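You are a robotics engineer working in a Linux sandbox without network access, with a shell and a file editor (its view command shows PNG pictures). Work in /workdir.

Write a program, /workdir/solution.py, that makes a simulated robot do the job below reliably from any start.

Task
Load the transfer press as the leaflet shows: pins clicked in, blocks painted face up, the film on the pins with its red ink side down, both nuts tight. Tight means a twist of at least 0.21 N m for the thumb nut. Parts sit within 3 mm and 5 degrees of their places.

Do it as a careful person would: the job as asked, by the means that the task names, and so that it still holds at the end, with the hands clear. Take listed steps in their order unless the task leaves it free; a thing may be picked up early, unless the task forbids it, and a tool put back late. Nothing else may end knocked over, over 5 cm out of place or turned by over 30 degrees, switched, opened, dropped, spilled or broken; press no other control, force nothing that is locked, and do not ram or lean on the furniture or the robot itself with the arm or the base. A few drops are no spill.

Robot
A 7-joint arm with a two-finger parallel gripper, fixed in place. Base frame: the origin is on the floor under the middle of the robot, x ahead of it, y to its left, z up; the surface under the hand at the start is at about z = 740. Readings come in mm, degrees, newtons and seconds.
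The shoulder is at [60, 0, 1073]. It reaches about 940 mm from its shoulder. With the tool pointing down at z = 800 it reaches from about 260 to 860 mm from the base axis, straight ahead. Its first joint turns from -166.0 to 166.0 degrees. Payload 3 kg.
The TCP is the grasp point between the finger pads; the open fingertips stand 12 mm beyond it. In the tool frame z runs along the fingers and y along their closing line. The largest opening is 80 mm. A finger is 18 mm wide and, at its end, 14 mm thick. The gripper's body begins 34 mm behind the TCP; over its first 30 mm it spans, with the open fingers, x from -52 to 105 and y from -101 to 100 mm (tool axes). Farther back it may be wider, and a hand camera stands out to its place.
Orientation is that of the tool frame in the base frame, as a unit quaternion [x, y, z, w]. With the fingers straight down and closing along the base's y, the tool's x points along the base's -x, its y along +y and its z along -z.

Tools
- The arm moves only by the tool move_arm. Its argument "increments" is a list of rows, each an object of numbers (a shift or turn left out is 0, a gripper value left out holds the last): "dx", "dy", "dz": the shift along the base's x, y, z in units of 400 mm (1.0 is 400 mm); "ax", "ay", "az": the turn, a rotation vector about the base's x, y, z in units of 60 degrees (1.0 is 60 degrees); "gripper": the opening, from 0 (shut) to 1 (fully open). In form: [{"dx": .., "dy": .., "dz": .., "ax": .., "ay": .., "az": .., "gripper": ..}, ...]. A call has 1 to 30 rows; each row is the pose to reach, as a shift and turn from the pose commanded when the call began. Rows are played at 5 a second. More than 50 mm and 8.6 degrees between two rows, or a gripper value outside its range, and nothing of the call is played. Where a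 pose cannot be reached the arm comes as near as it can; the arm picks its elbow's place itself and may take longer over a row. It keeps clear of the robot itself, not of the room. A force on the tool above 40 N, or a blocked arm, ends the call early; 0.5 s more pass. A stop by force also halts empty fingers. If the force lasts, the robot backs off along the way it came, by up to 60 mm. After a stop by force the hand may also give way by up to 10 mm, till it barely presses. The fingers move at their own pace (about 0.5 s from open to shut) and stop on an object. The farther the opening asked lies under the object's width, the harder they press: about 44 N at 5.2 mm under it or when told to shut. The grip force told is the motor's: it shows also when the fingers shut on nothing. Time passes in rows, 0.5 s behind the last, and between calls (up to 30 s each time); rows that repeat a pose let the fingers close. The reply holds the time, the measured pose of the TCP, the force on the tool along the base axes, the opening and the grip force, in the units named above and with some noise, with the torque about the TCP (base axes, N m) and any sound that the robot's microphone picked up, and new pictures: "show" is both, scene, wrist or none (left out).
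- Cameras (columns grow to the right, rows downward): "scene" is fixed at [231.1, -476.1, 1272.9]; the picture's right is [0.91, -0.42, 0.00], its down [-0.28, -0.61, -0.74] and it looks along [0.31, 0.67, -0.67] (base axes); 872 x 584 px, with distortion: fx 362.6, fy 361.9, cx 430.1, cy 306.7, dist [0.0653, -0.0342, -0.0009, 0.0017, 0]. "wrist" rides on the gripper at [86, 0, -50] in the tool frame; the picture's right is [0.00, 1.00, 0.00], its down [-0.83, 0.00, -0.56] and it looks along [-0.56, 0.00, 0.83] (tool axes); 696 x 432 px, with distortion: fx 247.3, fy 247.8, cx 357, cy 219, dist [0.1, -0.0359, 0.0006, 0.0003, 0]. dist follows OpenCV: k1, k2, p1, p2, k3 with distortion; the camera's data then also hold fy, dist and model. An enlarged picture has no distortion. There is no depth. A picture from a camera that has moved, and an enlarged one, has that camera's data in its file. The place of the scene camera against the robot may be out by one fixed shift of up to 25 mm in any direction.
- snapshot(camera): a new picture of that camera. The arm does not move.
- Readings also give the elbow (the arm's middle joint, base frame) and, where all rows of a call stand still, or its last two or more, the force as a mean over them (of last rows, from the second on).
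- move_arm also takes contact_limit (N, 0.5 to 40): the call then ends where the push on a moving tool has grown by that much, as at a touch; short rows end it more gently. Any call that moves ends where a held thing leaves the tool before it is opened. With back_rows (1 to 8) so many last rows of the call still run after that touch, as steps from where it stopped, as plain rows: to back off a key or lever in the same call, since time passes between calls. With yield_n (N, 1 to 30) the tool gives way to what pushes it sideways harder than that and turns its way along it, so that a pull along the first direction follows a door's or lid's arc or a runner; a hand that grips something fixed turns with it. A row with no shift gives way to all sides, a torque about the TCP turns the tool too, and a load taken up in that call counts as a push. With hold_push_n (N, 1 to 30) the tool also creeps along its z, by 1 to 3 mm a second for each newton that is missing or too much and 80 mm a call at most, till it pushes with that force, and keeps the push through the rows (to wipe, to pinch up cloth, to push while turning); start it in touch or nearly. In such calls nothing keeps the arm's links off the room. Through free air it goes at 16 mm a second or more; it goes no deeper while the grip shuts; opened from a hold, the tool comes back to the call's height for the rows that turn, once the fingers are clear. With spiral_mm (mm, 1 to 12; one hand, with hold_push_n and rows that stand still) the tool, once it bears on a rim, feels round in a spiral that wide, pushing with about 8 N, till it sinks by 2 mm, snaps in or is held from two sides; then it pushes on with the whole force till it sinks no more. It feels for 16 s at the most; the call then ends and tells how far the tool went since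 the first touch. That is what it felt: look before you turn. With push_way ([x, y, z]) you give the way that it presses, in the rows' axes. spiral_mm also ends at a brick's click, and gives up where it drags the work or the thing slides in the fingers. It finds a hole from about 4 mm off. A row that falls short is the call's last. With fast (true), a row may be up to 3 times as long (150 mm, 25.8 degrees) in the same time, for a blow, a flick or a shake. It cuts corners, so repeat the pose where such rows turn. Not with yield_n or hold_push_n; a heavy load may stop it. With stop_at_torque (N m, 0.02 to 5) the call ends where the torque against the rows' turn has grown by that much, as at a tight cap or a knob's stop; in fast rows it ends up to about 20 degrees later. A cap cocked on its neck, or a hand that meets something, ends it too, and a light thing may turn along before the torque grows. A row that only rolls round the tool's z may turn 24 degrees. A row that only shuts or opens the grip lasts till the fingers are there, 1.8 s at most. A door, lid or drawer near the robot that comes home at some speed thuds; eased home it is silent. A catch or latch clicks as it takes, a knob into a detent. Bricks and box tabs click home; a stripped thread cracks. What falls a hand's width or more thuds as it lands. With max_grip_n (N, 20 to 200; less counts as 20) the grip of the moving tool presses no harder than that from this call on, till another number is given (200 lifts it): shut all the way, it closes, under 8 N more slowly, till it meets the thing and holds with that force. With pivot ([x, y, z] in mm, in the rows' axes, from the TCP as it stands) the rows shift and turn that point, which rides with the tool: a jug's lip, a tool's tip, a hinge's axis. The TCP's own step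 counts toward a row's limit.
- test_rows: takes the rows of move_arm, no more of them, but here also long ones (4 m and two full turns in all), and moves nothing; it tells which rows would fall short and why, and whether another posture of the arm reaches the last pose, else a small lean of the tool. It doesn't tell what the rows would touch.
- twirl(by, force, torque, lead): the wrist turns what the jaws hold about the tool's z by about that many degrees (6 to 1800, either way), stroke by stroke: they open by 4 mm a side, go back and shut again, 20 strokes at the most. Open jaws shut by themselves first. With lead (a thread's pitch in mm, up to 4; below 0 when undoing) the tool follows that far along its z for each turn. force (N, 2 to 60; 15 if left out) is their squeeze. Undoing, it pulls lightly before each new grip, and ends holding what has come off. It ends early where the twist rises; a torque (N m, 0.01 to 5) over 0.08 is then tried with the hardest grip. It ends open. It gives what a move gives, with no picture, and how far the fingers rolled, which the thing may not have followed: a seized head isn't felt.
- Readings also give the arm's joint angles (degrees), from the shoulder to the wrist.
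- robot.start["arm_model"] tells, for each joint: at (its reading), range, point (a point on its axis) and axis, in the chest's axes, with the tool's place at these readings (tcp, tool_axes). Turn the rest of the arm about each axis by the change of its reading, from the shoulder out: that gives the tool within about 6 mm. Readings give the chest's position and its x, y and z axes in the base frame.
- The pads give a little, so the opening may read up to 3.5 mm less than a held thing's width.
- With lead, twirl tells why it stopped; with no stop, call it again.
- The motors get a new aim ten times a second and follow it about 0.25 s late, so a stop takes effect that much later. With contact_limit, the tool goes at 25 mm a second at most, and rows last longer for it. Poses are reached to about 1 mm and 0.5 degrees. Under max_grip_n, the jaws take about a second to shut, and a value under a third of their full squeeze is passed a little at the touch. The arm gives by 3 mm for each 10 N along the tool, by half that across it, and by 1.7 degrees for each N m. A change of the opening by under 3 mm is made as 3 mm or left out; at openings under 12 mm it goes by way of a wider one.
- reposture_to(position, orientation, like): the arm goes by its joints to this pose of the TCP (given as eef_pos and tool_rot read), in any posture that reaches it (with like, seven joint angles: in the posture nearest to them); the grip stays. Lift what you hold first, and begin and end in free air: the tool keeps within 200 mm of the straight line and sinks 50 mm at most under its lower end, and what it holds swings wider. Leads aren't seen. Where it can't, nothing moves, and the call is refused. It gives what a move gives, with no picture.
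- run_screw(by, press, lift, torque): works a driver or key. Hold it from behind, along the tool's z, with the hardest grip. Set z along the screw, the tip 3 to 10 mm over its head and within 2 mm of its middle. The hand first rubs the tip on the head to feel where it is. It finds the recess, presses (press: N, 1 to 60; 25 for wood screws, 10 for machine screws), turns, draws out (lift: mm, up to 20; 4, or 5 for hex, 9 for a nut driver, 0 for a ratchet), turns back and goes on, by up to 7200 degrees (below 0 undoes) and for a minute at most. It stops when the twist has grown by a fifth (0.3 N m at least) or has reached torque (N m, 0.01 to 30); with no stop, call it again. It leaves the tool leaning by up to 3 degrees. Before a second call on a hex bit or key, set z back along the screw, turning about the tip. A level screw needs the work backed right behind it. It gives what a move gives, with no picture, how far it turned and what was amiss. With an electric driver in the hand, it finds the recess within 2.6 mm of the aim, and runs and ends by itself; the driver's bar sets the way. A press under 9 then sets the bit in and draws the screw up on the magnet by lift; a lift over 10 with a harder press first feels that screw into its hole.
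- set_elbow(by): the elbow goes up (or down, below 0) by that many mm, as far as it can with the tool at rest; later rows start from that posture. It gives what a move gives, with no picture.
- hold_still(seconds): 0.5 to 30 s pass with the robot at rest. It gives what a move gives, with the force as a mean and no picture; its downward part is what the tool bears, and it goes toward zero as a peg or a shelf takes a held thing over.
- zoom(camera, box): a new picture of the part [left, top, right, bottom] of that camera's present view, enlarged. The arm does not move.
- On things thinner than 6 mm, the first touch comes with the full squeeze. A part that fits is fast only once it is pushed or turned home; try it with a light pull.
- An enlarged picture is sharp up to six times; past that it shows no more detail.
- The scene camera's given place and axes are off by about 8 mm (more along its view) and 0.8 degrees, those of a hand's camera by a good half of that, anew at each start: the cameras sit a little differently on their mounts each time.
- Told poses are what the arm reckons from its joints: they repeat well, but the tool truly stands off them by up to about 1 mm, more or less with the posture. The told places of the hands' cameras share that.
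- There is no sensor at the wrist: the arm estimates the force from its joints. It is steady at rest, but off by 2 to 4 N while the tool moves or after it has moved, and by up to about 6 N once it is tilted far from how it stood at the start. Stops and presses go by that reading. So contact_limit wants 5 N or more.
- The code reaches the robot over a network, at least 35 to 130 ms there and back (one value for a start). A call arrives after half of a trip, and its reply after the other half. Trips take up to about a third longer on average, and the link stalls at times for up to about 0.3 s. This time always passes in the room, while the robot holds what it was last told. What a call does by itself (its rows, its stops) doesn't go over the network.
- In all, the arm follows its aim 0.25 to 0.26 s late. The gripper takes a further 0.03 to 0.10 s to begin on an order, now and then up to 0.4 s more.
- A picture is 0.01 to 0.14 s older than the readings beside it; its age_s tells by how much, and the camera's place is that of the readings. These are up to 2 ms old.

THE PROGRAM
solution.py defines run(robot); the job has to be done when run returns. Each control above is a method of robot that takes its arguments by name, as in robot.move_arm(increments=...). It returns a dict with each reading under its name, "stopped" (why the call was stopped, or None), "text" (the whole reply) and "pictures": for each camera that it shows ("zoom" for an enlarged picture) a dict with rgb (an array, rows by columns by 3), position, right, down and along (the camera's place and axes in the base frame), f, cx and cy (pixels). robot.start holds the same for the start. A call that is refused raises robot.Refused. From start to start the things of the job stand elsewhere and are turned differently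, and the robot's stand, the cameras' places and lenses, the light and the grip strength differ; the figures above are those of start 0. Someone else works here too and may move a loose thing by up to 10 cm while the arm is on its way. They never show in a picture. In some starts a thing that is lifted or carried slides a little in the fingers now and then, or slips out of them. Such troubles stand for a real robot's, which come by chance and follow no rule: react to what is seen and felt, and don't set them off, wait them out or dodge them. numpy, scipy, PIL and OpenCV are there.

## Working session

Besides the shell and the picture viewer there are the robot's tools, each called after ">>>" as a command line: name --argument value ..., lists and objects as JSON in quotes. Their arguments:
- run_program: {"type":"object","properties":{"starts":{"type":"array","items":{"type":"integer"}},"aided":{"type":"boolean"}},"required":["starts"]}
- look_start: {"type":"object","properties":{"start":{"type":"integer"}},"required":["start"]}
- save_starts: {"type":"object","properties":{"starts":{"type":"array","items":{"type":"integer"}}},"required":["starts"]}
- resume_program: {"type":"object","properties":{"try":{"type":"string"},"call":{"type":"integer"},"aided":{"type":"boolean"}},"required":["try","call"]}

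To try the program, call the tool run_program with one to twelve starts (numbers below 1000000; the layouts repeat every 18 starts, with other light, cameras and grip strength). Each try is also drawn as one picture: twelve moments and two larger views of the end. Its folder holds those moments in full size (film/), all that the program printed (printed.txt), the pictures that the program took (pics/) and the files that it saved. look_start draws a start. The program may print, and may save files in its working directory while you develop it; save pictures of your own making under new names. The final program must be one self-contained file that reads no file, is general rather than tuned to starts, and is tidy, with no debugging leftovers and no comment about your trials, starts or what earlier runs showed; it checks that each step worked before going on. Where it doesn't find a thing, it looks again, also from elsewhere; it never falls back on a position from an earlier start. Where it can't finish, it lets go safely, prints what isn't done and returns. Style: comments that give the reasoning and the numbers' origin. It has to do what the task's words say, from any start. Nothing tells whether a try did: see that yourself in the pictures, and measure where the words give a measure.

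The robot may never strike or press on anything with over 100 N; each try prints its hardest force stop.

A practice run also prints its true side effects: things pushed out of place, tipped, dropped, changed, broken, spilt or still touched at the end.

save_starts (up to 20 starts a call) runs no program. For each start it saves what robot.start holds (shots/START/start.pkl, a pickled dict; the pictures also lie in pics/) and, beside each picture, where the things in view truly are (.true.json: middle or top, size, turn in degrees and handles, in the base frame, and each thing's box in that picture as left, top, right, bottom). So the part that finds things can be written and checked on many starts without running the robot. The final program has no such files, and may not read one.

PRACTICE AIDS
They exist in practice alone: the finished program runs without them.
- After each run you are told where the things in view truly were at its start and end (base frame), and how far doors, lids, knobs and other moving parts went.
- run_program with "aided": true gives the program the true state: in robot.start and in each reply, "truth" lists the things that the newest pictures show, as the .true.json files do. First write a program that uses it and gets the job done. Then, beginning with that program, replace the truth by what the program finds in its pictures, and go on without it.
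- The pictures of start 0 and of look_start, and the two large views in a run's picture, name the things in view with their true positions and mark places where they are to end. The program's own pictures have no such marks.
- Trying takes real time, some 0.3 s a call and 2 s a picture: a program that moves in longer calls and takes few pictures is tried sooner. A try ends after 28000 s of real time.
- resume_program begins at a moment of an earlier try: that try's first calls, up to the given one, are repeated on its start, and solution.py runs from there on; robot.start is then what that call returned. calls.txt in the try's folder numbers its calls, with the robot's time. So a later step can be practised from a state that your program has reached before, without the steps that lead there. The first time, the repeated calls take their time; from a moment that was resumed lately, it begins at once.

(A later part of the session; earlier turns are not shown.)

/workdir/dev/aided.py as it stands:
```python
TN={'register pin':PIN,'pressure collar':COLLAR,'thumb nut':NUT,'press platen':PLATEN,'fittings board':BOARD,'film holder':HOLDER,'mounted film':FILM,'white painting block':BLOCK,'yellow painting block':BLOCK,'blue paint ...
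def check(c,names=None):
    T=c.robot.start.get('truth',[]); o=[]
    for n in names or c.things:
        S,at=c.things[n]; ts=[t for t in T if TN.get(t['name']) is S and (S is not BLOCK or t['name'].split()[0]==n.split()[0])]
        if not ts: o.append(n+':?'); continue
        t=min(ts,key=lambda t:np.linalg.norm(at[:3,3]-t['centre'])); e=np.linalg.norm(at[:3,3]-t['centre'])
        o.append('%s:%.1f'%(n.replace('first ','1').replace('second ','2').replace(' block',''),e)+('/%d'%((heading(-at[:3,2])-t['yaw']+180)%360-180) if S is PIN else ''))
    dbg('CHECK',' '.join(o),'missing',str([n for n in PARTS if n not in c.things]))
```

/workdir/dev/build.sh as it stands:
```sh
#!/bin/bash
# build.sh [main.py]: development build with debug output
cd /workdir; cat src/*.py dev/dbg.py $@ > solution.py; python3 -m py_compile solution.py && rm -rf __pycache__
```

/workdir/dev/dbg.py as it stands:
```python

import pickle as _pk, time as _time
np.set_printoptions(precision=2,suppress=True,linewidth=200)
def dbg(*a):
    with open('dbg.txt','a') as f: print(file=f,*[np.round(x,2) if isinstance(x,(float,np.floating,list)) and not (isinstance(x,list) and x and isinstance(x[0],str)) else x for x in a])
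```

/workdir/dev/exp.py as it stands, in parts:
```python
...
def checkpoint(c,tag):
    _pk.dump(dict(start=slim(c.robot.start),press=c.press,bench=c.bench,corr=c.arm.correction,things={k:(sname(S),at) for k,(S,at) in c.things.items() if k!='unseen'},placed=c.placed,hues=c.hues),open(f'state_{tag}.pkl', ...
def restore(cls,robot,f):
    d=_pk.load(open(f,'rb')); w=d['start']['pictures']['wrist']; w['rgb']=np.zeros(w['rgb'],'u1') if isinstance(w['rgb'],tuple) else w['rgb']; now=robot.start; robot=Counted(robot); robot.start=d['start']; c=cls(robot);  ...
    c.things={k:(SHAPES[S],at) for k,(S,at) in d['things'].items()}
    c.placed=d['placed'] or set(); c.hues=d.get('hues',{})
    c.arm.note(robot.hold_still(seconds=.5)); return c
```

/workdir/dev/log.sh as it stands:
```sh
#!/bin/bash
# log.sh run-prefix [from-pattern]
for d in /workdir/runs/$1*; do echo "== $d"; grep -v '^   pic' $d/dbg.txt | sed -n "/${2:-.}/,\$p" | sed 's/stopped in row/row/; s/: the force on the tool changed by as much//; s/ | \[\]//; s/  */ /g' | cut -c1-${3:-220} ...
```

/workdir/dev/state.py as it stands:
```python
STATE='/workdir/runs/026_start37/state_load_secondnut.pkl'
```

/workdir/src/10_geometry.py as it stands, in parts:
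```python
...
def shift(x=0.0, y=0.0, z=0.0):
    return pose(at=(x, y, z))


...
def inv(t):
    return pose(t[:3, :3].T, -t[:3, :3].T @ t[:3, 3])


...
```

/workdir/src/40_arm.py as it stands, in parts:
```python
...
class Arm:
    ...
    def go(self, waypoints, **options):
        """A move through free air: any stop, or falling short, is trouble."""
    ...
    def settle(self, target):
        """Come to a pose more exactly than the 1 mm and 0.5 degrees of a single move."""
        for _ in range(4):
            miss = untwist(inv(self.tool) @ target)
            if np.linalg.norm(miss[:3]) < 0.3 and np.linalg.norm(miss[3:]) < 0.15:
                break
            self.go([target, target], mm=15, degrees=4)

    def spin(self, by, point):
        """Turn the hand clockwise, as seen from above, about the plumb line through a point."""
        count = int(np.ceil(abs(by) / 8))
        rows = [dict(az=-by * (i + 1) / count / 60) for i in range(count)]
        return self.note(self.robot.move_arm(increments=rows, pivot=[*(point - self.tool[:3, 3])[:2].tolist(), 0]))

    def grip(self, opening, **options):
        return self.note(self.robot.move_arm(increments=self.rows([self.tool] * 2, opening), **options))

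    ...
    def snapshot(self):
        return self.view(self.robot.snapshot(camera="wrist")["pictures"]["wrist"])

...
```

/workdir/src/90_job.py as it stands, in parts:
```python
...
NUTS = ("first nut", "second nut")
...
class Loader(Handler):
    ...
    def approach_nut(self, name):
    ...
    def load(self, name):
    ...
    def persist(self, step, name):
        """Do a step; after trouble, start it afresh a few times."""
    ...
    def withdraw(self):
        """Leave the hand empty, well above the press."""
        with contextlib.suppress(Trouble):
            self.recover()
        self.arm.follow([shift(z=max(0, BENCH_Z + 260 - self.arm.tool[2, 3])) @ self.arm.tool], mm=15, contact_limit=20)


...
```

```bash
cd /workdir && dev/log.sh 027 . 200 | cut -c1-190 | head -90; grep -h twists runs/024*/dbg.txt | head; grep -h '^T ' runs/024*/dbg.txt | cut -c1-200| head -20
```

```text
== /workdir/runs/027_start37
review 0.8 [ 0.2 0.07 -0.02 -0.03]
stance first nut [-118.57 -10.82 109.17 47.95 0. 0. -1. ] 240
nut 0.94 [-119.32 -11.33 103.03]
nut 0.95 [-119.66 -11.5 102.93]
 stroke 240 t797 tcp [-118.83 -11.18 108.5 ] F [ 1.3 4.7 -1.6] w 30.8 g 18.1 stop 
nut 0.94 [-119.61 -11.62 102.01]
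 stroke 240 t819 tcp [-118.93 -11.18 107.6 ] F [ 1.8 6.6 -0.5] w 30.8 g 18.2 stop 
nut 0.94 [-119.74 -11.53 101.15]
 stroke 240 t840 tcp [-119.23 -10.88 106.1 ] F [ 4. 2.3 -1.3] w 30.8 g 18.6 stop 
nut 0.94 [-119.53 -11.58 100.18]
 stroke 240 t861 tcp [-118.73 -11.08 105.3 ] F [ 2.3 3. -0.2] w 30.8 g 18.2 stop 
nut 0.94 [-119.67 -11.41 99.43]
 stroke 240 t881 tcp [-118.73 -11.18 105.2 ] F [2.7 5.6 0.4] w 30.8 g 18.3 stop 
nut 0.94 [-119.65 -11.59 98.91]
 stroke 240 t903 tcp [-117.83 -11.38 104.6 ] F [ 3.3 1.1 -0.7] w 30.8 g 18.4 stop 
nut 0.94 [-119.67 -11.59 97.79]
 stroke 240 t923 tcp [-119.13 -11.18 102.8 ] F [1.9 2.6 0.8] w 30.8 g 18.1 stop 
nut 0.94 [-119.69 -11.68 96.95]
 stroke 216 t944 tcp [-118.33 -10.78 102.9 ] F [ 3.9 3.1 -1.5] w 30.8 g 18.9 stop 
nut 0.94 [-119.7 -11.69 96.08]
DONE run_down first nut real 129
review 0.8 [ 0.03 -0.15 -0.04 0.01]
stance second nut [119.25 -11.11 109.08 23.95 0. 0. -1. ] 240
nut 0.94 [118.46 -11.37 103.17]
nut 0.94 [118.31 -11.44 102.68]
 stroke 240 t984 tcp [119.17 -11.59 108.7 ] F [ 4.6 1.6 -0.5] w 30.8 g 18.0 stop 
nut 0.94 [118.34 -11.7 101.94]
 stroke 240 t1005 tcp [119.07 -11.59 107.9 ] F [ 4.3 3.8 -1.9] w 30.8 g 18.9 stop 
nut 0.95 [118.29 -11.48 101.15]
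 stroke 240 t1026 tcp [119.76 -12.09 106.6 ] F [ 1.2 -0.8 -0.6] w 30.8 g 18.4 stop 
nut 0.93 [117.98 -11.59 100.23]
 stroke 240 t1048 tcp [119.76 -12.09 106.5 ] F [ 2.8 2.6 -0.9] w 30.8 g 18.7 stop 
nut 0.94 [118.23 -11.8 99.31]
 stroke 240 t1070 tcp [119.07 -11.59 105.7 ] F [ 5.1 2.7 -1.4] w 30.8 g 18.9 stop 
nut 0.93 [118.1 -11.65 98.65]
 stroke 240 t1091 tcp [119.47 -11.69 105. ] F [ 6.7 2.4 -0.8] w 30.8 g 18.5 stop 
nut 0.94 [118.04 -11.81 97.77]
 stroke 240 t1112 tcp [119.96 -12.19 102.6 ] F [ 2. 3.2 -0.8] w 30.8 g 18.6 stop 
nut 0.94 [118.17 -11.67 97.01]
 stroke 232 t1133 tcp [118.67 -11.09 102. ] F [ 7.6 4.1 -0.1] w 30.8 g 17.7 stop 
nut 0.94 [118.26 -12.06 96.17]
DONE run_down second nut real 278
review 0.8 [ 0.3 -0.04 -0.03 -0.04]
stance first nut [-119.7 -11.69 102.28 47.95 0. 0. -1. ] 240
nut 0.93 [-119.42 -11.66 96.02]
twists [-0.02 -0.12 -0.17 -0.18 -0.05 -0.13 -0.18 -0.19 -0.21 -0.23 -0.19 -0.16 -0.03 -0.08 -0.08 -0.15 -0.1 -0.32 -0.23 -0.04]
twists [ 0.11 0.17 0.41 0.14 -0.06 0.04 0.1 0.31 0.29 -0.2 0.05 0.1 0.47 0.18 -0.14 0.16 0.16 0.22 -0.02 -0.14]
twists [ 0.05 -0.04 0.33 0.27 0.02 0.3 0.21 0.09 0.1 -0.02 0.34 -0.01 0.13 -0.02 0.04 0.23 0.12 0. 0.26 -0.06]
TROUBLE first nut the first nut does not come tight
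review 0.8 [ 0.06 -0.25 -0.03 0. ]
stance first nut [-119.42 -11.66 102.22 47.95 0. 0. -1. ] 240
nut 0.94 [-119.62 -11.79 95.39]
twists [ 0.17 0.11 -0.08 0.17 0.07 0.28 0.03 -0.25 0.14 -0.04 0.56]
DONE tighten first nut real 412
review 0.82 [-0.05 -0.45 -0.03 0.08]
stance second nut [118.26 -12.06 102.37 23.95 0. 0. -1. ] 240
nut 0.93 [118.33 -11.82 95.89]
twists [-0.2 0.02 0.06 0.05 0.08 0.15 0.1 0.13 0.22 0.15 0.09 0.16 0.16 0.08 0.15 -0.16 0.32 0.38 0.09 -0.01]
twists [ 0.19 0.24 0.08 0.28 0. 0.27 0.03 -0.13 -0.09 -0.06 0.19 0.07 -0.08 0.22 0.09 0.32 0.18 -0.05 0.34 0.19]
twists [ 0.37 0.23 -0.23 0.3 -0.09 0.23 -0.04 -0.26 0.08 0.02 0.3 0.17 -0.32 0.12 -0.15 0.28 0.2 -0.21 0.04 -0.2 ]
TROUBLE second nut the second nut does not come tight
review 0.8 [ 0.28 -0.38 -0.03 -0.03]
stance second nut [118.33 -11.82 102.09 23.95 0. 0. -1. ] 240
nut 0.93 [118.46 -12.18 95.5 ]
twists [ 0.1 0.17 -0.11 0.13 -0.03 -0.14 -0.01 -0.14 0.2 -0.03 -0.02 0.1 -0.07 0.33 -0.02 -0.22 0.1 0.02 0.11 0.01]
twists [-0.18 0.18 0.26 0.3 0.04 -0.13 0.1 0.03 0.45 0.07 -0.22 0.26 0.1 0.16 0.03 -0.29 0.12 -0.11 0.49 0.11]
twists [-0.28 0. -0.02 0.2 0.27 -0.12 0.38 -0.04 0.32 0.14 0. -0.11 -0.02 0.17 0.25 -0.04 0.31 0.08 0.05 0.15]
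TROUBLE second nut the second nut does not come tight
review 0.8 [ 0.71 -0.03 -0. 0.2 ]
stance second nut [118.46 -12.18 101.7 23.75 0. 0. -1. ] 240
nut 0.92 [118.18 -12.89 95.49]
twists [-0.21 0.28 0.03 0.1 0.12 -0.19 0.21 0.04 -0.02 0.15 -0.01 0.33 0.22 0.06 0.12 0.08 0.24 -0.08 -0.27 -0.01]
twists [ 0.01 0.26 -0.16 -0.16 0.19 0.14 0.5 0.17 -0.15 0.42 -0.04 0.47 0.24 -0.13 0.25 -0.04 0.3 0.05 -0.2 0.15]
twists [ 0. 0.42 0.3 -0.04 0.09 0. 0.32 0.01 -0.2 0.17 -0.04 0.24 0.07 -0.17 0.14 -0.06 0.17 0.21 -0.09 0.29]
TROUBLE second nut the second nut does not come tight
review 0.82 [ 0.52 -0.09 -0. -0.08]
stance second nut [118.18 -12.89 101.69 23.75 0. 0. -1. ] 240
nut 0.93 [118.1 -13.29 95.34]
twists [ 0.04 -0.01 0.39 -0.12 0.29 0.06 0.15 0.04 0.21 0.38 0.01 0.1 0.14 -0.08 0.38 0.03 0. 0.06 -0.16 0.26]
twists [ 0.06 -0.12 0.09 0.11 0.42 0.2 -0.22 0.28 0.02 0.25 0.16 -0.02 0.27 0.03 0.25 0.09 -0.04 0.28 0.01 0.29]
twists [-0.13 0.07 0.29 -0.02 0.39 0.16 -0.18 0.2 0.03 0.32 0.13 -0.34 -0.06 -0.03 0.49 0.17 -0.17 0.18 -0.08 0.34]
TROUBLE second nut the second nut does not come tight
review 0.8 [ 0.7 0.09 -0.01 -0.15]
stance second nut [118.1 -13.29 101.54 23.9 0. 0. -1. ] 240
nut 0.93 [117.86 -12.89 95.36]
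twists [ 0.19 -0.07 0.35 0.08 0.44 -0.07 -0.06 0.12 0.03 0.27 0. -0.37 0.29 -0.12 0.37 0.14 0.02 0.38 0.1 0.12]
twists [ 0.07 -0.22 0.2 -0.08 0.28 0.03 -0.09 0.08 -0.09 0.23 -0.1 -0.26 0.17 0.12 0.37 0.02 -0.13 0.24 -0.08 0.41]
twists [ 0.04 -0.05 0.12 0.18 0.47 0.25 0. 0.41 0.02 0.31 0.01 -0.04 0.31 -0.12 0.33 -0.05 -0.19 0.26 -0.07 0.44]
TROUBLE second nut the second nut does not come tight
T [ 0.16 -0.08 -0.05 -0.21 -0.09  0.02  0.   -0.11 -0.03  0.12  0.06  0.08  0.24  0.34  0.37  0.6 ]
T [ 0.14  0.23  0.15  0.06  0.25  0.37  0.41  0.44  0.53  0.19 -0.07  0.46  0.18 -0.01  0.24  0.03  0.35  0.39 -0.03  0.37]
T [ 0.15  0.54  0.25 -0.05  0.48  0.17  0.59]
T [0.59]
```

```bash
cd /workdir && grep -l stop_at_torque runs/*/solution.py; grep -l 'twirl' runs/*/solution.py; dev/log.sh 022 . 260 | tail -30; dev/log.sh 023 . 260 | tail -40
```

```text
runs/016_start1/solution.py
runs/017_start1/solution.py
runs/018_start1/solution.py
runs/019_start1/solution.py
runs/020_start1/solution.py
runs/021_start1/solution.py
runs/022_start1/solution.py
runs/023_start1/solution.py
runs/024_start1/solution.py
runs/025_start17/solution.py
runs/025_start4/solution.py
runs/025_start7/solution.py
runs/025_start8/solution.py
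== /workdir/runs/022_start1
examine nut0 0.86 [-148.89 -101.23 7.95 -0.09 -0. -0. 1. ]
 nut [-119.22 -10.99 102.99] 0.9 collar [-119.09 -11.04 83.04] 0.7
 twirl {'by': 900, 'force': 20, 'torque': 0.05, 'lead': 1.25} real 54 t633 tcp [-118.7 -11.46 108.98] F [-0.8 0.1 -1.8] w 47.9 g 0.0 stop | ['fingers rolled: 293.0', 'strokes: 10']
 nut [-119.08 -11.49 102.47] 0.91 collar [-119.03 -11.11 83.5 ] 0.77
 twirl {'by': 900, 'force': 20, 'torque': 0.05, 'lead': 1.25} real 13 t651 tcp [-118. -11.57 108.78] F [ 1.2 -0.7 -1.5] w 47.9 g 0.2 stop the twist at the wrist rose to the torque asked for | ['fingers rolled: 60.0', 'strokes: 2', 'stopped: the twist at the wr
 nut [-118.97 -11.45 102.11] 0.85 collar [-119.02 -11.15 83.46] 0.77
examine nut1 0.82 [ -26.27 -158.11 7.89 -0.08 -0. -0. 1. ]
pick nut1 [ -26.27 -158.11 7.89 -0.08 -0. -0. 1. ] tool [ -26.27 -158.11 14.19 -70.09 0. 0. -1. ] cost 0.0 open 42.2
confirm nut1 0.88 0.0 [-0.29 0.52 -0.05]
 lower t670 tcp [ -27.03 -158.2 14.47] F [ 1.1 -0.7 -0.5] w 41.8 g 0.1 stop 
 grip t671 tcp [ -27.13 -158.2 14.27] F [ 0.6 -0.8 0.1] w 30.7 g 38.9 stop 
 lift t673 tcp [ -26.73 -158.31 29.07] F [-0.2 0.3 -0.7] w 30.7 g 39.2 stop 
held nut1 0.9 1 [-0.05 -0.06 -0. ] [ 0.04 0.03 -0.05]
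 lower t686 tcp [119.1 -11.74 109.88] F [-0.1 0.1 1. ] w 30.7 g 38.9 stop row 14 
left -3.21
 nut [118.83 -10.96 103.14] 0.87 collar [118.79 -11.01 83.24] 0.81
 twirl {'by': 900, 'force': 20, 'torque': 0.05, 'lead': 1.25} real 30 t726 tcp [119.2 -11.54 108.98] F [ 0.4 -1.2 1. ] w 47.9 g 0.2 stop the twist at the wrist rose to the torque asked for | ['fingers rolled: 196.0', 'strokes: 6', 'stopped: the twist at the wr
 nut [118.9 -11.06 102.54] 0.9 collar [118.82 -10.99 83.02] 0.78
CHECKPOINT nuts call 96
 nut [-118.95 -11.39 102.43] 0.79 collar [-119.02 -11.16 83.81] 0.78
 twirl {'by': 720, 'force': 20, 'torque': 0.3, 'lead': 1.25} real 31 t782 tcp [-118.3 -11.67 107.18] F [ 0.1 -0.4 0.1] w 47.7 g 0.0 stop | ['fingers rolled: 720.0', 'strokes: 5']
 [ 0.02 0.13 -0.21]
 nut [-118.77 -11.56 99.61] 0.92 collar [-118.97 -11.33 83.09] 0.74
 twirl {'by': 720, 'force': 20, 'torque': 0.3, 'lead': 1.25} real 38 t835 tcp [-119.1 -11.96 104.88] F [ 1.2 -1.2 -0.7] w 47.7 g 0.0 stop | ['fingers rolled: 720.0', 'strokes: 5']
 [ 0.16 0.15 -0.1 ]
 nut [-118.8 -11.58 97.07] 0.92 collar [-118.95 -11.33 83.08] 0.77
 twirl {'by': 720, 'force': 20, 'torque': 0.3, 'lead': 1.25} real 40 t885 tcp [-119. -12.36 103.58] F [-0.2 0.5 -1.4] w 48.1 g 0.1 stop the twist at the wrist rose to the torque asked for | ['fingers rolled: 552.0', 'strokes: 5', 'stopped: the twist at the wri
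 [-0.14 -0.12 -0.11]
 nut [-118.84 -11.41 94.96] 0.86 collar [-119.03 -10.96 83.42] 0.49
 nut [118.69 -10.95 102.49] 0.92 collar [118.99 -11. 82.21] 0.19
 twirl {'by': 720, 'force': 20, 'torque': 0.3, 'lead': 1.25} real 48 t940 tcp [118.6 -11.74 107.98] F [-1.1 0.5 -0.1] w 47.9 g 0.0 stop the twist at the wrist rose to the torque asked for | ['fingers rolled: 391.0', 'strokes: 5', 'stopped: the twist at the wri
 [-0.03 -0.2 -0.16]
 nut [118.35 -11.23 101.27] 0.89 collar [119. -11.01 82.28] 0.15
 nut [-118.85 -11.4 94.97] 0.85 collar [-119.03 -10.96 83.31] 0.45
 twirl {'by': 720, 'force': 20, 'torque': 0.3, 'lead': 1.25} real 13 t968 tcp [-118.9 -11.96 103.48] F [ 0.9 -0.1 -0.9] w 47.9 g 0.1 stop the twist at the wrist rose to the torque asked for | ['fingers rolled: 53.0', 'strokes: 2', 'stopped: the twist at the wr
 [ 0.02 -0.06 0.07]
 nut [-118.94 -11.34 94.98] 0.87 collar [-118.98 -11.01 83.33] 0.44
 nut [118.33 -11.26 101.29] 0.88 collar [119.02 -11. 82.15] 0.14
 twirl {'by': 720, 'force': 20, 'torque': 0.3, 'lead': 1.25} real 46 t1024 tcp [118.9 -14.04 108.18] F [-0.6 0.4 -0.6] w 48.1 g 0.0 stop the twist at the wrist rose to the torque asked for | ['fingers rolled: 443.0', 'strokes: 5', 'stopped: the twist at the wr
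 [ 0.03 0. -0.03]
 nut [118.75 -10.99 99.75] 0.69 collar [119.03 -10.99 83.06] 0.38
```

```bash
cd /workdir && awk '$2>1125 && $2<1160' runs/027_start37/calls.txt | tr '\n' ';'; head -3 runs/027_start37/calls.txt; grep -h ' grip t' runs/026_start{38,39,41,46,50}/dbg.txt | sed 's/.* w /w /' | awk '{printf "%s/%s ", $2,$4}'; python3 - <<'EOF'
import json,glob
f=glob.glob('/workdir/shots/1/pics/*wrist*.true.json')[0]
d=json.load(open(f)); 
for t in (d if isinstance(d,list) else d.get('things',d)):
    if 'nut' in str(t): print(t)
EOF
```

```text
651 1126.1 s move_arm;652 1132.7 s move_arm;653 1134.3 s move_arm;654 1140.8 s move_arm;655 1141.9 s hold_still;656 1142.0 s zoom;657 1143.4 s move_arm;658 1147.6 s move_arm;659 1148.6 s hold_still;660 1148.7 s zoom;661 1156.5 s move_arm;662 1157.5 s move_arm;663 1158.6 s hold_still;664 1158.7 s zoom;1 5.4 s move_arm
2 6.5 s hold_still
3 6.5 s zoom
12.5/33.3 12.9/32.7 12.9/33.0 12.9/32.6 44.2/33.1 69.3/33.4 69.3/33.5 1.7/33.1 19.8/33.2 22.8/33.1 22.4/33.2 22.8/32.6 31.4/33.0 31.4/32.6 36.5/43.8 12.7/44.5 12.6/43.8 12.7/43.8 26.3/44.4 12.5/44.0 12.9/43.7 69.2/44.1 44.0/44.2 44.0/44.9 69.0/43.4 1.4/44.5 12.9/32.2 12.6/32.2 12.6/31.7 12.9/31.4 68.9/31.8 44.1/31.5 44.4/32.0 1.8/32.0 19.9/32.4 23.1/32.5 22.8/31.7 31.5/32.5 31.1/32.1 12.9/20.2 13.1/20.9 13.1/20.5 69.5/21.2 69.5/21.3 69.5/21.1 1.6/20.8 20.0/20.9 23.2/21.5 22.8/20.9 30.8/20.8 30.8/20.8 12.5/43.2 12.7/42.6 12.5/42.2 12.7/42.8 68.9/43.1 44.2/43.0 69.2/43.3 1.3/43.7 20.0/43.1 22.6/42.7 22.9/43.1 {'name': 'thumb nut', 'centre': [172.0, 483.0, 748.0], 'size': [32.0, 32.0, 16.0], 'yaw': -68.0, 'tilt': 0, 'foot_top_z': [740.0, 756.0], 'box': [302, 137, 325, 162]}
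{'name': 'thumb nut', 'centre': [294.0, 426.0, 748.0], 'size': [32.0, 32.0, 16.0], 'yaw': 154.0, 'tilt': 0, 'foot_top_z': [740.0, 756.0], 'box': [278, 210, 298, 229]}
```

```bash
cd /workdir && ls runs/027_start37/pics | head -12; python3 -c "
import cv2,glob
f=sorted(glob.glob('runs/027_start37/pics/*.png'))
im=cv2.imread(f[8]); print(f[8],im.shape); cv2.imwrite('/tmp/n.png',im)"
```

```text
1019_zoom.json
1019_zoom.png
1022_zoom.json
1022_zoom.png
1111_zoom.json
1111_zoom.png
1115_zoom.json
1115_zoom.png
1204_zoom.json
1204_zoom.png
1207_zoom.json
1207_zoom.png
runs/027_start37/pics/527_zoom.png (434, 696, 3)
```

View /tmp/n.png

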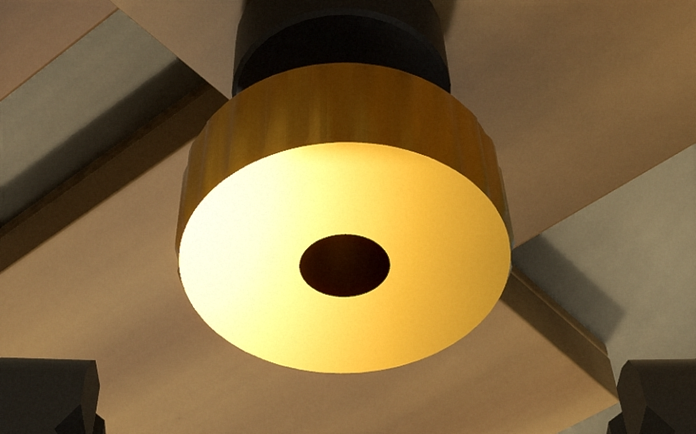

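```bash
cd /workdir && cat > dev/main_r.py <<'EOF'
def truenut(c,name):
    r=c.robot.snapshot(camera='wrist'); at=c.things[name][1]
    t=min((t for t in r['truth'] if t['name']=='thumb nut'),key=lambda t:np.linalg.norm(at[:3,3]-t['centre']))
    return t['yaw']
def probe(c,name,steps,step=4,n=4):
    arm=c.arm; grip,stroke=c.approach_nut(name); nut=c.things[name][1]
    arm.settle(nut@inv(grip.hold))
    dbg('open',np.array([c.robot.hold_still(seconds=.5)['ft_torque'][2] for _ in range(8)]))
    arm.grip(0,max_grip_n=200); y0=truenut(c,name)
    for k in range(steps):
        r=arm.spin(step,nut[:3,3]); T=[r['ft_torque'][2]]+[c.robot.hold_still(seconds=.5)['ft_torque'][2] for _ in range(n-1)]
        dbg('hand',step*(k+1),'nut',(y0-truenut(c,name)+60)%360-60 if k%3==2 else '','mean %.2f'%np.mean(T),np.array(T),'w',r['width'],'F',r['force'])
    arm.grip(grip.opening); arm.go([shift(z=30)@arm.tool],mm=8)
def run(robot):
    global T0; T0=_time.time()
    c=restore(Loader,robot,STATE)
    for step,name in [(c.run_down,n) for n in NUTS]:
        c.persist(step,name); dbg('DONE',step.__name__,name,'real %.0f'%(_time.time()-T0))
    checkpoint(c,'down')
    probe(c,NUTS[0],24,8); probe(c,NUTS[1],24,8); probe(c,NUTS[0],24,4); probe(c,NUTS[1],24,4)
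    c.withdraw()
EOF
echo "STATE='/workdir/runs/026_start46/state_load_secondnut.pkl'" > dev/state.py
dev/build.sh dev/exp.py dev/aided.py dev/state.py dev/main_r.py
```

```text
(no output)
```

>>> resume_program --try "026_start46" --call 488 --aided true

```text
start 46: the program ran to its end; ended at 1681 s after 700 calls; force stops 0; side effects: none; picture: runs/028_start46/film.png
truly, at the start (base frame, mm): white painting block middle [516.0, 200.0, 749.0], turned -51.0 degrees; yellow painting block middle [626.0, 104.0, 749.0], turned -107.0 degrees; blue painting block middle [439.0, 281.0, 749.0], turned 51.0 degrees; pressure collar middle [307.0, 491.0, 745.0], turned 169.0 degrees; pressure collar middle [460.0, 577.0, 745.0], turned 122.0 degrees; mounted film middle [424.0, 489.0, 823.0], turned -40.0 degrees; press platen middle [805.0, 56.0, 761.0], turned 43.0 degrees; register pin middle [487.0, 135.0, 747.0], turned 75.0 degrees; thumb nut middle [312.0, 326.0, 752.0], turned 25.0 degrees; register pin middle [399.0, 216.0, 747.0], turned -26.0 degrees; thumb nut middle [566.0, 167.0, 748.0], turned -171.0 degrees; fittings board middle [349.0, 391.0, 748.0], turned -45.0 degrees; film holder middle [422.0, 487.0, 756.0], turned -40.0 degrees
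truly, at the end (base frame, mm): pressure collar middle [510.0, 366.0, 822.0], turned -16.0 degrees; pressure collar middle [678.0, 198.0, 823.0], turned -33.0 degrees; mounted film middle [592.0, 277.0, 799.0], turned -44.0 degrees; press platen middle [594.0, 282.0, 821.0], turned -45.0 degrees; register pin middle [669.0, 286.0, 788.0], turned -123.0 degrees; thumb nut middle [679.0, 198.0, 836.0], turned 87.0 degrees; register pin middle [598.0, 356.0, 788.0], turned -111.0 degrees; thumb nut middle [510.0, 366.0, 835.0], turned 5.0 degrees; transfer press middle [602.0, 290.0, 789.0], turned -45.0 degrees; leaflet middle [722.0, 411.0, 873.0], turned -45.0 degrees; brown mailer left inner wall middle [842.0, -40.0, 741.0], turned to -0.0 degrees (shut 90.0, open 0.0); brown mailer left wall top middle [865.0, -62.0, 741.0], turned to -0.0 degrees (shut 90.0, open 0.0); brown mailer left outer wall middle [887.0, -85.0, 741.0], turned to -0.0 degrees (shut 90.0, open 0.0); brown mailer left back ear middle [950.0, -36.0, 741.0], turned to 0.0 degrees (shut 90.0, open 0.0)
truly, parts that move: brown mailer left inner wall turns from 90 (shut) to 0 (open) degrees: -0 at the start, -0 to -0 on the way, -0 at the end; brown mailer left wall top turns from 90 (shut) to 0 (open) degrees: -0 at the start, -0 to -0 on the way, -0 at the end; brown mailer left outer wall turns from 90 (shut) to 0 (open) degrees: -0 at the start, -0 to -0 on the way, -0 at the end; brown mailer left back ear turns from 90 (shut) to 0 (open) degrees: 0 at the start, 0 to 0 on the way, 0 at the end; brown mailer left lid wing turns from 90 (shut) to 0 (open) degrees: 0 at the start, 0 to 0 on the way, 0 at the end; brown mailer left front ear turns from 90 (shut) to 0 (open) degrees: -0 at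 the start, -0 to -0 on the way, -0 at the end
```

```bash
cd /workdir && dev/log.sh 028 . 200 | grep -vE '^ stroke' | cut -c1-100 | awk '/^nut/{printf "%s; ",$0; next}{print}' | sed 's/\[ /[/g' 
```

```text
== /workdir/runs/028_start46
review 0.85 [0.08 -0.42 -0.01 0.04]
stance first nut [-118.1 -10.15 109.77 56.83 0. 0. -1. ] 240
nut 0.95 [-118.14 -11.28 103.87]; nut 0.94 [-118.24 -11.57 103.67]; nut 0.93 [-118.2 -12.02 102.67]; nut 0.94 [-118.24 -12.21 101.61]; nut 0.93 [-118.21 -12.52 101.01]; nut 0.94 [-118.08 -12.57 100.29]; nut 0.93 [-117.87 -13.2 99.63]; nut 0.93 [-117.9 -13.6 98.44]; nut 0.94 [-117.83 -13.98 97.78]; nut 0.94 [-117.75 -14.26 97.07]; nut 0.93 [-117.71 -14.48 95.95]; DONE run_down first nut real 148
review 0.61 [-0.21 -0.05 -0.01 -0. ]
stance second nut [119.21 -11.51 109.67 32.83 0. 0. -1. ] 240
nut 0.94 [119.8 -11.66 103.06]; nut 0.94 [119.9 -11.84 103.09]; nut 0.94 [120.05 -11.97 102.1 ]; nut 0.94 [120.02 -12.21 101.49]; nut 0.93 [120.16 -12.39 100.55]; nut 0.94 [120.12 -12.46 100.1 ]; nut 0.93 [120.21 -13.03 99.05]; nut 0.93 [120.21 -13.16 98.2 ]; nut 0.93 [120.45 -13.63 97.35]; nut 0.92 [120.38 -13.88 96.45]; DONE run_down second nut real 271
CHECKPOINT down call 189
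review 0.51 [0.43 0.6 -0. 0.11]
stance first nut [-117.71 -14.48 102.15 56.72 0. 0. -1. ] 240
nut 0.95 [-117.78 -14.48 95.97]; open [-0.03 -0.03 -0.04 -0.03 -0.03 -0.03 -0.04 -0.03]
hand 8 nut mean 0.01 [0.06 0. -0.01 0.01] w 30.6 F [-0.1 0.4 -0.2]
hand 16 nut mean -0.01 [0. -0.01 0. -0.01] w 30.6 F [-0.6 1.2 0. ]
hand 24 nut 24.0 mean 0.10 [0.13 0.09 0.09 0.08] w 30.6 F [-2.4 0.9 0.9]
hand 32 nut mean 0.04 [0.06 0.02 0.03 0.04] w 30.6 F [-2.2 0.4 1.2]
hand 40 nut mean 0.07 [0.09 0.12 0.05 0.02] w 30.6 F [-2. 0.7 0.1]
hand 48 nut 47.0 mean 0.08 [0.13 0.07 0.05 0.06] w 30.6 F [-3.7 -0.2 -0.5]
hand 56 nut mean 0.21 [0.26 0.23 0.17 0.17] w 30.6 F [-3.9 -0.3 -0.4]
hand 64 nut mean 0.03 [0.12 0.05 -0.02 -0.01] w 30.6 F [-3.8 0. 0.6]
hand 72 nut 70.0 mean 0.21 [0.36 0.18 0.17 0.13] w 30.8 F [-3.4 0.2 0.1]
hand 80 nut mean 0.16 [0.29 0.19 0.11 0.04] w 30.8 F [-3.3 -0.9 -0.3]
hand 88 nut mean 0.07 [0.14 0.05 0.03 0.04] w 31.5 F [-0.6 -3.3 -0.2]
hand 96 nut 77.0 mean -0.03 [0. -0.02 -0.09 -0.02] w 31.7 F [0.6 -0.3 -0.3]
hand 104 nut mean -0.04 [0.02 0.01 -0.09 -0.12] w 31.3 F [0. 0. -0.1]
hand 112 nut mean 0.31 [0.38 0.3 0.25 0.3 ] w 30.8 F [0.4 -0.3 -0.7]
hand 120 nut 78.0 mean 0.07 [0.16 0.1 0.02 0.01] w 31.5 F [-3.8 -1. -0.3]
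hand 128 nut mean 0.07 [0.13 0.09 0.01 0.05] w 31.7 F [-2.5 -0.5 0. ]
hand 136 nut mean -0.05 [-0.01 -0.01 -0.09 -0.1 ] w 31.1 F [-2.1 0.6 0.6]
hand 144 nut 79.0 mean 0.17 [0.3 0.15 0.11 0.12] w 31.1 F [-2.7 1.4 -0.1]
hand 152 nut mean 0.27 [0.36 0.3 0.26 0.17] w 31.5 F [-2.9 1. 0.4]
hand 160 nut mean 0.15 [0.14 0.16 0.14 0.16] w 31.5 F [-2.1 1.3 0.2]
hand 168 nut 79.0 mean -0.02 [0. -0.06 0.01 -0.04] w 31.1 F [-1.4 3.1 -0.6]
hand 176 nut mean 0.20 [0.33 0.21 0.12 0.15] w 31.3 F [-0.9 3.2 0. ]
hand 184 nut mean 0.11 [0.16 0.12 0.01 0.15] w 31.7 F [-2.4 3.5 0.8]
hand 192 nut 81.0 mean -0.04 [0.03 -0.08 -0.04 -0.07] w 31.5 F [-2.1 3.2 0.7]
review 0.52 [0.16 -0.29 -0.01 -0.04]
stance second nut [120.38 -13.88 102.65 32.72 0. 0. -1. ] 240
nut 0.95 [119.97 -14.45 96.75]; open [-0.14 -0.14 -0.15 -0.14 -0.15 -0.14 -0.14 -0.14]
hand 8 nut mean -0.06 [-0.06 -0.05 -0.08 -0.05] w 30.6 F [1.7 3.3 -0.7]
hand 16 nut mean 0.08 [0.13 0.07 0.07 0.05] w 30.6 F [3.6 3.7 -0.5]
hand 24 nut 24.0 mean 0.02 [0.01 0.02 0.03 0.01] w 30.6 F [-0.1 1.8 0.1]
hand 32 nut mean 0.08 [0.14 0.08 0.05 0.03] w 30.6 F [1.3 2.9 0. ]
hand 40 nut mean 0.05 [0.08 0.05 0.04 0.02] w 30.6 F [2.5 3.1 0.2]
hand 48 nut 48.0 mean 0.17 [0.19 0.19 0.14 0.16] w 30.6 F [1.8 3.5 0.3]
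hand 56 nut mean -0.02 [0.04 -0.02 -0.06 -0.05] w 30.6 F [3.7 5.6 0.8]
hand 64 nut mean 0.07 [0.08 0.07 0.07 0.06] w 30.6 F [2.1 5. 1. ]
hand 72 nut 72.0 mean 0.06 [0.12 0.05 0.04 0.03] w 30.6 F [3.5 4.9 0.7]
hand 80 nut mean 0.08 [0.12 0.09 0.08 0.05] w 30.6 F [1.5 4.6 0.9]
hand 88 nut mean -0.03 [0.02 -0.02 -0.07 -0.04] w 30.6 F [0.1 3.5 0.9]
hand 96 nut 96.0 mean 0.14 [0.18 0.13 0.13 0.11] w 30.6 F [0.4 3.9 0.7]
hand 104 nut mean 0.08 [0.16 0.07 0.05 0.05] w 30.6 F [0.5 4. 0.5]
hand 112 nut mean 0.23 [0.35 0.2 0.18 0.19] w 30.6 F [1.8 5.9 0.8]
hand 120 nut 119.0 mean 0.20 [0.3 0.18 0.15 0.16] w 30.6 F [2.3 5.5 1.2]
hand 128 nut mean 0.10 [0.19 0.09 0.09 0.05] w 30.6 F [1.5 4.2 0.7]
hand 136 nut mean 0.14 [0.24 0.19 0.12 0.01] w 30.6 F [2. 3. 0.3]
hand 144 nut 143.0 mean 0.18 [0.25 0.21 0.17 0.09] w 30.6 F [1.9 4.1 1.4]
hand 152 nut mean 0.07 [0.18 0.04 0.06 -0.01] w 31.3 F [-4.2 2.7 0.6]
hand 160 nut mean -0.02 [0.07 -0.07 -0.02 -0.07] w 31.7 F [-2.3 3.4 1.2]
hand 168 nut 146.0 mean 0.04 [0.09 0.02 -0.01 0.06] w 31.5 F [-1.1 3.7 0.6]
hand 176 nut mean 0.05 [0.07 0.08 0.01 0.03] w 30.8 F [1.6 3.1 0.9]
hand 184 nut mean 0.06 [0.3 0.06 -0.05 -0.06] w 31.3 F [1.8 3.7 0.7]
hand 192 nut 150.0 mean 0.20 [0.29 0.25 0.11 0.13] w 31.7 F [-1.4 4. 0.1]
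review 0.53 [0.29 -0.4 -0.02 -0.09]
stance first nut [-117.78 -14.48 102.17 56.82 0. 0. -1. ] 240
nut 0.95 [-118.03 -14.65 95.79]; open [-0.05 -0.05 -0.05 -0.05 -0.05 -0.05 -0.05 -0.05]
hand 4 nut mean 0.05 [0.13 0.02 -0.01 0.07] w 31.7 F [-0.6 0.6 0.1]
hand 8 nut mean -0.03 [0.02 0.05 -0.05 -0.15] w 31.7 F [-2.5 0.4 0.4]
hand 12 nut 0.0 mean 0.10 [0.07 0.16 0.05 0.13] w 31.5 F [-0.8 -0.6 0.2]
hand 16 nut mean -0.11 [0.01 0. -0.22 -0.23] w 31.3 F [1.3 4. -0.1]
hand 20 nut mean -0.08 [-0.08 -0.06 -0.14 -0.05] w 30.8 F [-0.8 2.5 0.6]
hand 24 nut 0.0 mean 0.20 [0.29 0.23 0.18 0.12] w 30.8 F [-0.4 3.7 0.4]
hand 28 nut mean 0.12 [0.19 0.14 0.08 0.05] w 31.3 F [-3. 3.2 1.8]
hand 32 nut mean -0.04 [0.07 0.01 -0.09 -0.14] w 31.5 F [-1.3 2.6 0.7]
hand 36 nut 0.0 mean 0.15 [0.21 0.15 0.17 0.08] w 31.7 F [0.4 4. 0. ]
hand 40 nut mean 0.03 [0.12 0.1 -0.03 -0.06] w 31.7 F [1.1 3.5 0.1]
hand 44 nut mean -0.13 [-0.07 -0.05 -0.22 -0.19] w 31.5 F [0.9 4.2 0. ]
hand 48 nut 0.0 mean -0.02 [0.06 -0.07 -0.08 0.01] w 31.1 F [0.7 5.1 0. ]
hand 52 nut mean 0.02 [0.05 0.04 0.06 -0.08] w 30.8 F [1.4 2.9 0.8]
hand 56 nut mean 0.20 [0.28 0.16 0.23 0.13] w 31.1 F [1.1 4.2 -0.7]
hand 60 nut 0.0 mean 0.20 [0.27 0.15 0.23 0.16] w 31.5 F [2. 4.1 -0.3]
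hand 64 nut mean 0.13 [0.22 0.16 0.07 0.07] w 31.5 F [1.9 3.1 0.1]
hand 68 nut mean 0.02 [0.12 0.02 -0.01 -0.03] w 31.7 F [3.8 2.7 -0.4]
hand 72 nut 0.0 mean 0.04 [0.18 0.02 0. -0.03] w 31.5 F [2.6 2.6 0. ]
hand 76 nut mean -0.21 [-0.12 -0.21 -0.25 -0.26] w 31.3 F [2.6 3.1 0.4]
hand 80 nut mean -0.14 [-0.04 -0.16 -0.18 -0.17] w 30.8 F [0.6 0. -1. ]
hand 84 nut 0.0 mean 0.25 [0.26 0.3 0.22 0.21] w 30.8 F [0.3 -1. -0.8]
hand 88 nut mean 0.16 [0.26 0.09 0.09 0.2 ] w 31.3 F [1.2 -0.4 -0.5]
hand 92 nut mean 0.17 [0.22 0.25 0.22 0.01] w 31.5 F [0.4 -0.2 -0.6]
hand 96 nut 0.0 mean -0.14 [0. -0.19 -0.21 -0.16] w 31.7 F [2.3 1.1 -0.5]
review 0.49 [-0.09 0.05 -0.02 0.06]
stance second nut [119.97 -14.45 102.95 32.82 0. 0. -1. ] 240
nut 0.95 [119.77 -14.71 96.21]; open [-0.13 -0.14 -0.13 -0.13 -0.13 -0.14 -0.14 -0.14]
hand 4 nut mean 0.15 [0.27 0.15 0.03 0.15] w 31.1 F [-0.5 3.2 1.3]
hand 8 nut mean 0.22 [0.28 0.16 0.2 0.22] w 31.3 F [-0.8 2.8 1.6]
hand 12 nut 1.0 mean 0.05 [0.16 0.02 -0.01 0.03] w 31.5 F [0. 4.9 -0.2]
hand 16 nut mean -0.01 [0.09 0.02 -0.01 -0.13] w 31.7 F [3.3 4.7 0.5]
hand 20 nut mean 0.03 [0.13 0. -0.02 -0.01] w 31.5 F [1. 4.5 0.8]
hand 24 nut 1.0 mean -0.07 [0. 0.01 -0.13 -0.18] w 31.5 F [-0.3 4.6 1.2]
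hand 28 nut mean -0.07 [-0.01 -0.02 -0.1 -0.14] w 31.1 F [2.8 4.6 1.5]
hand 32 nut mean 0.17 [0.3 0.1 0.15 0.14] w 30.8 F [2.3 4.1 0.7]
hand 36 nut 5.0 mean 0.26 [0.44 0.21 0.21 0.17] w 30.6 F [2.2 3.4 0.6]
hand 40 nut mean 0.28 [0.4 0.28 0.22 0.21] w 31.3 F [3. 2.8 0.5]
hand 44 nut mean 0.23 [0.31 0.21 0.2 0.19] w 31.5 F [1.7 2. 1.4]
hand 48 nut 5.0 mean 0.02 [0.11 0.01 0. -0.04] w 31.7 F [3. 2.7 0.5]
hand 52 nut mean -0.06 [0.02 -0.05 -0.11 -0.08] w 31.7 F [2.8 1.6 0.7]
hand 56 nut mean 0.04 [0.13 0.03 0. 0.01] w 31.5 F [2.1 3.1 1.2]
hand 60 nut 5.0 mean -0.05 [0.03 -0.07 -0.09 -0.07] w 31.3 F [3.8 1. 0. ]
hand 64 nut mean -0.09 [-0.06 -0.08 -0.14 -0.08] w 30.8 F [0.8 1.1 1.3]
hand 68 nut mean 0.18 [0.24 0.22 0.15 0.13] w 30.8 F [2.8 2.9 0.7]
hand 72 nut 6.0 mean 0.20 [0.28 0.17 0.23 0.12] w 31.3 F [2.8 2.2 0.1]
hand 76 nut mean 0.10 [0.17 0.07 0.08 0.07] w 31.5 F [-0.1 0.4 0.3]
hand 80 nut mean -0.08 [0.03 -0.12 -0.11 -0.12] w 31.7 F [1.2 1.4 -0.1]
hand 84 nut 6.0 mean -0.03 [0.04 0.01 -0.04 -0.12] w 31.7 F [-1.9 -0.8 1.6]
hand 88 nut mean 0.03 [0.1 0.05 -0.03 -0.01] w 31.5 F [1.5 0.9 0.7]
hand 92 nut mean -0.10 [-0.04 -0.06 -0.1 -0.19] w 31.3 F [-0.9 -1.1 0.6]
hand 96 nut 6.0 mean -0.02 [0.03 -0.03 -0.14 0.08] w 30.8 F [0. -0.4 0.6]
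```

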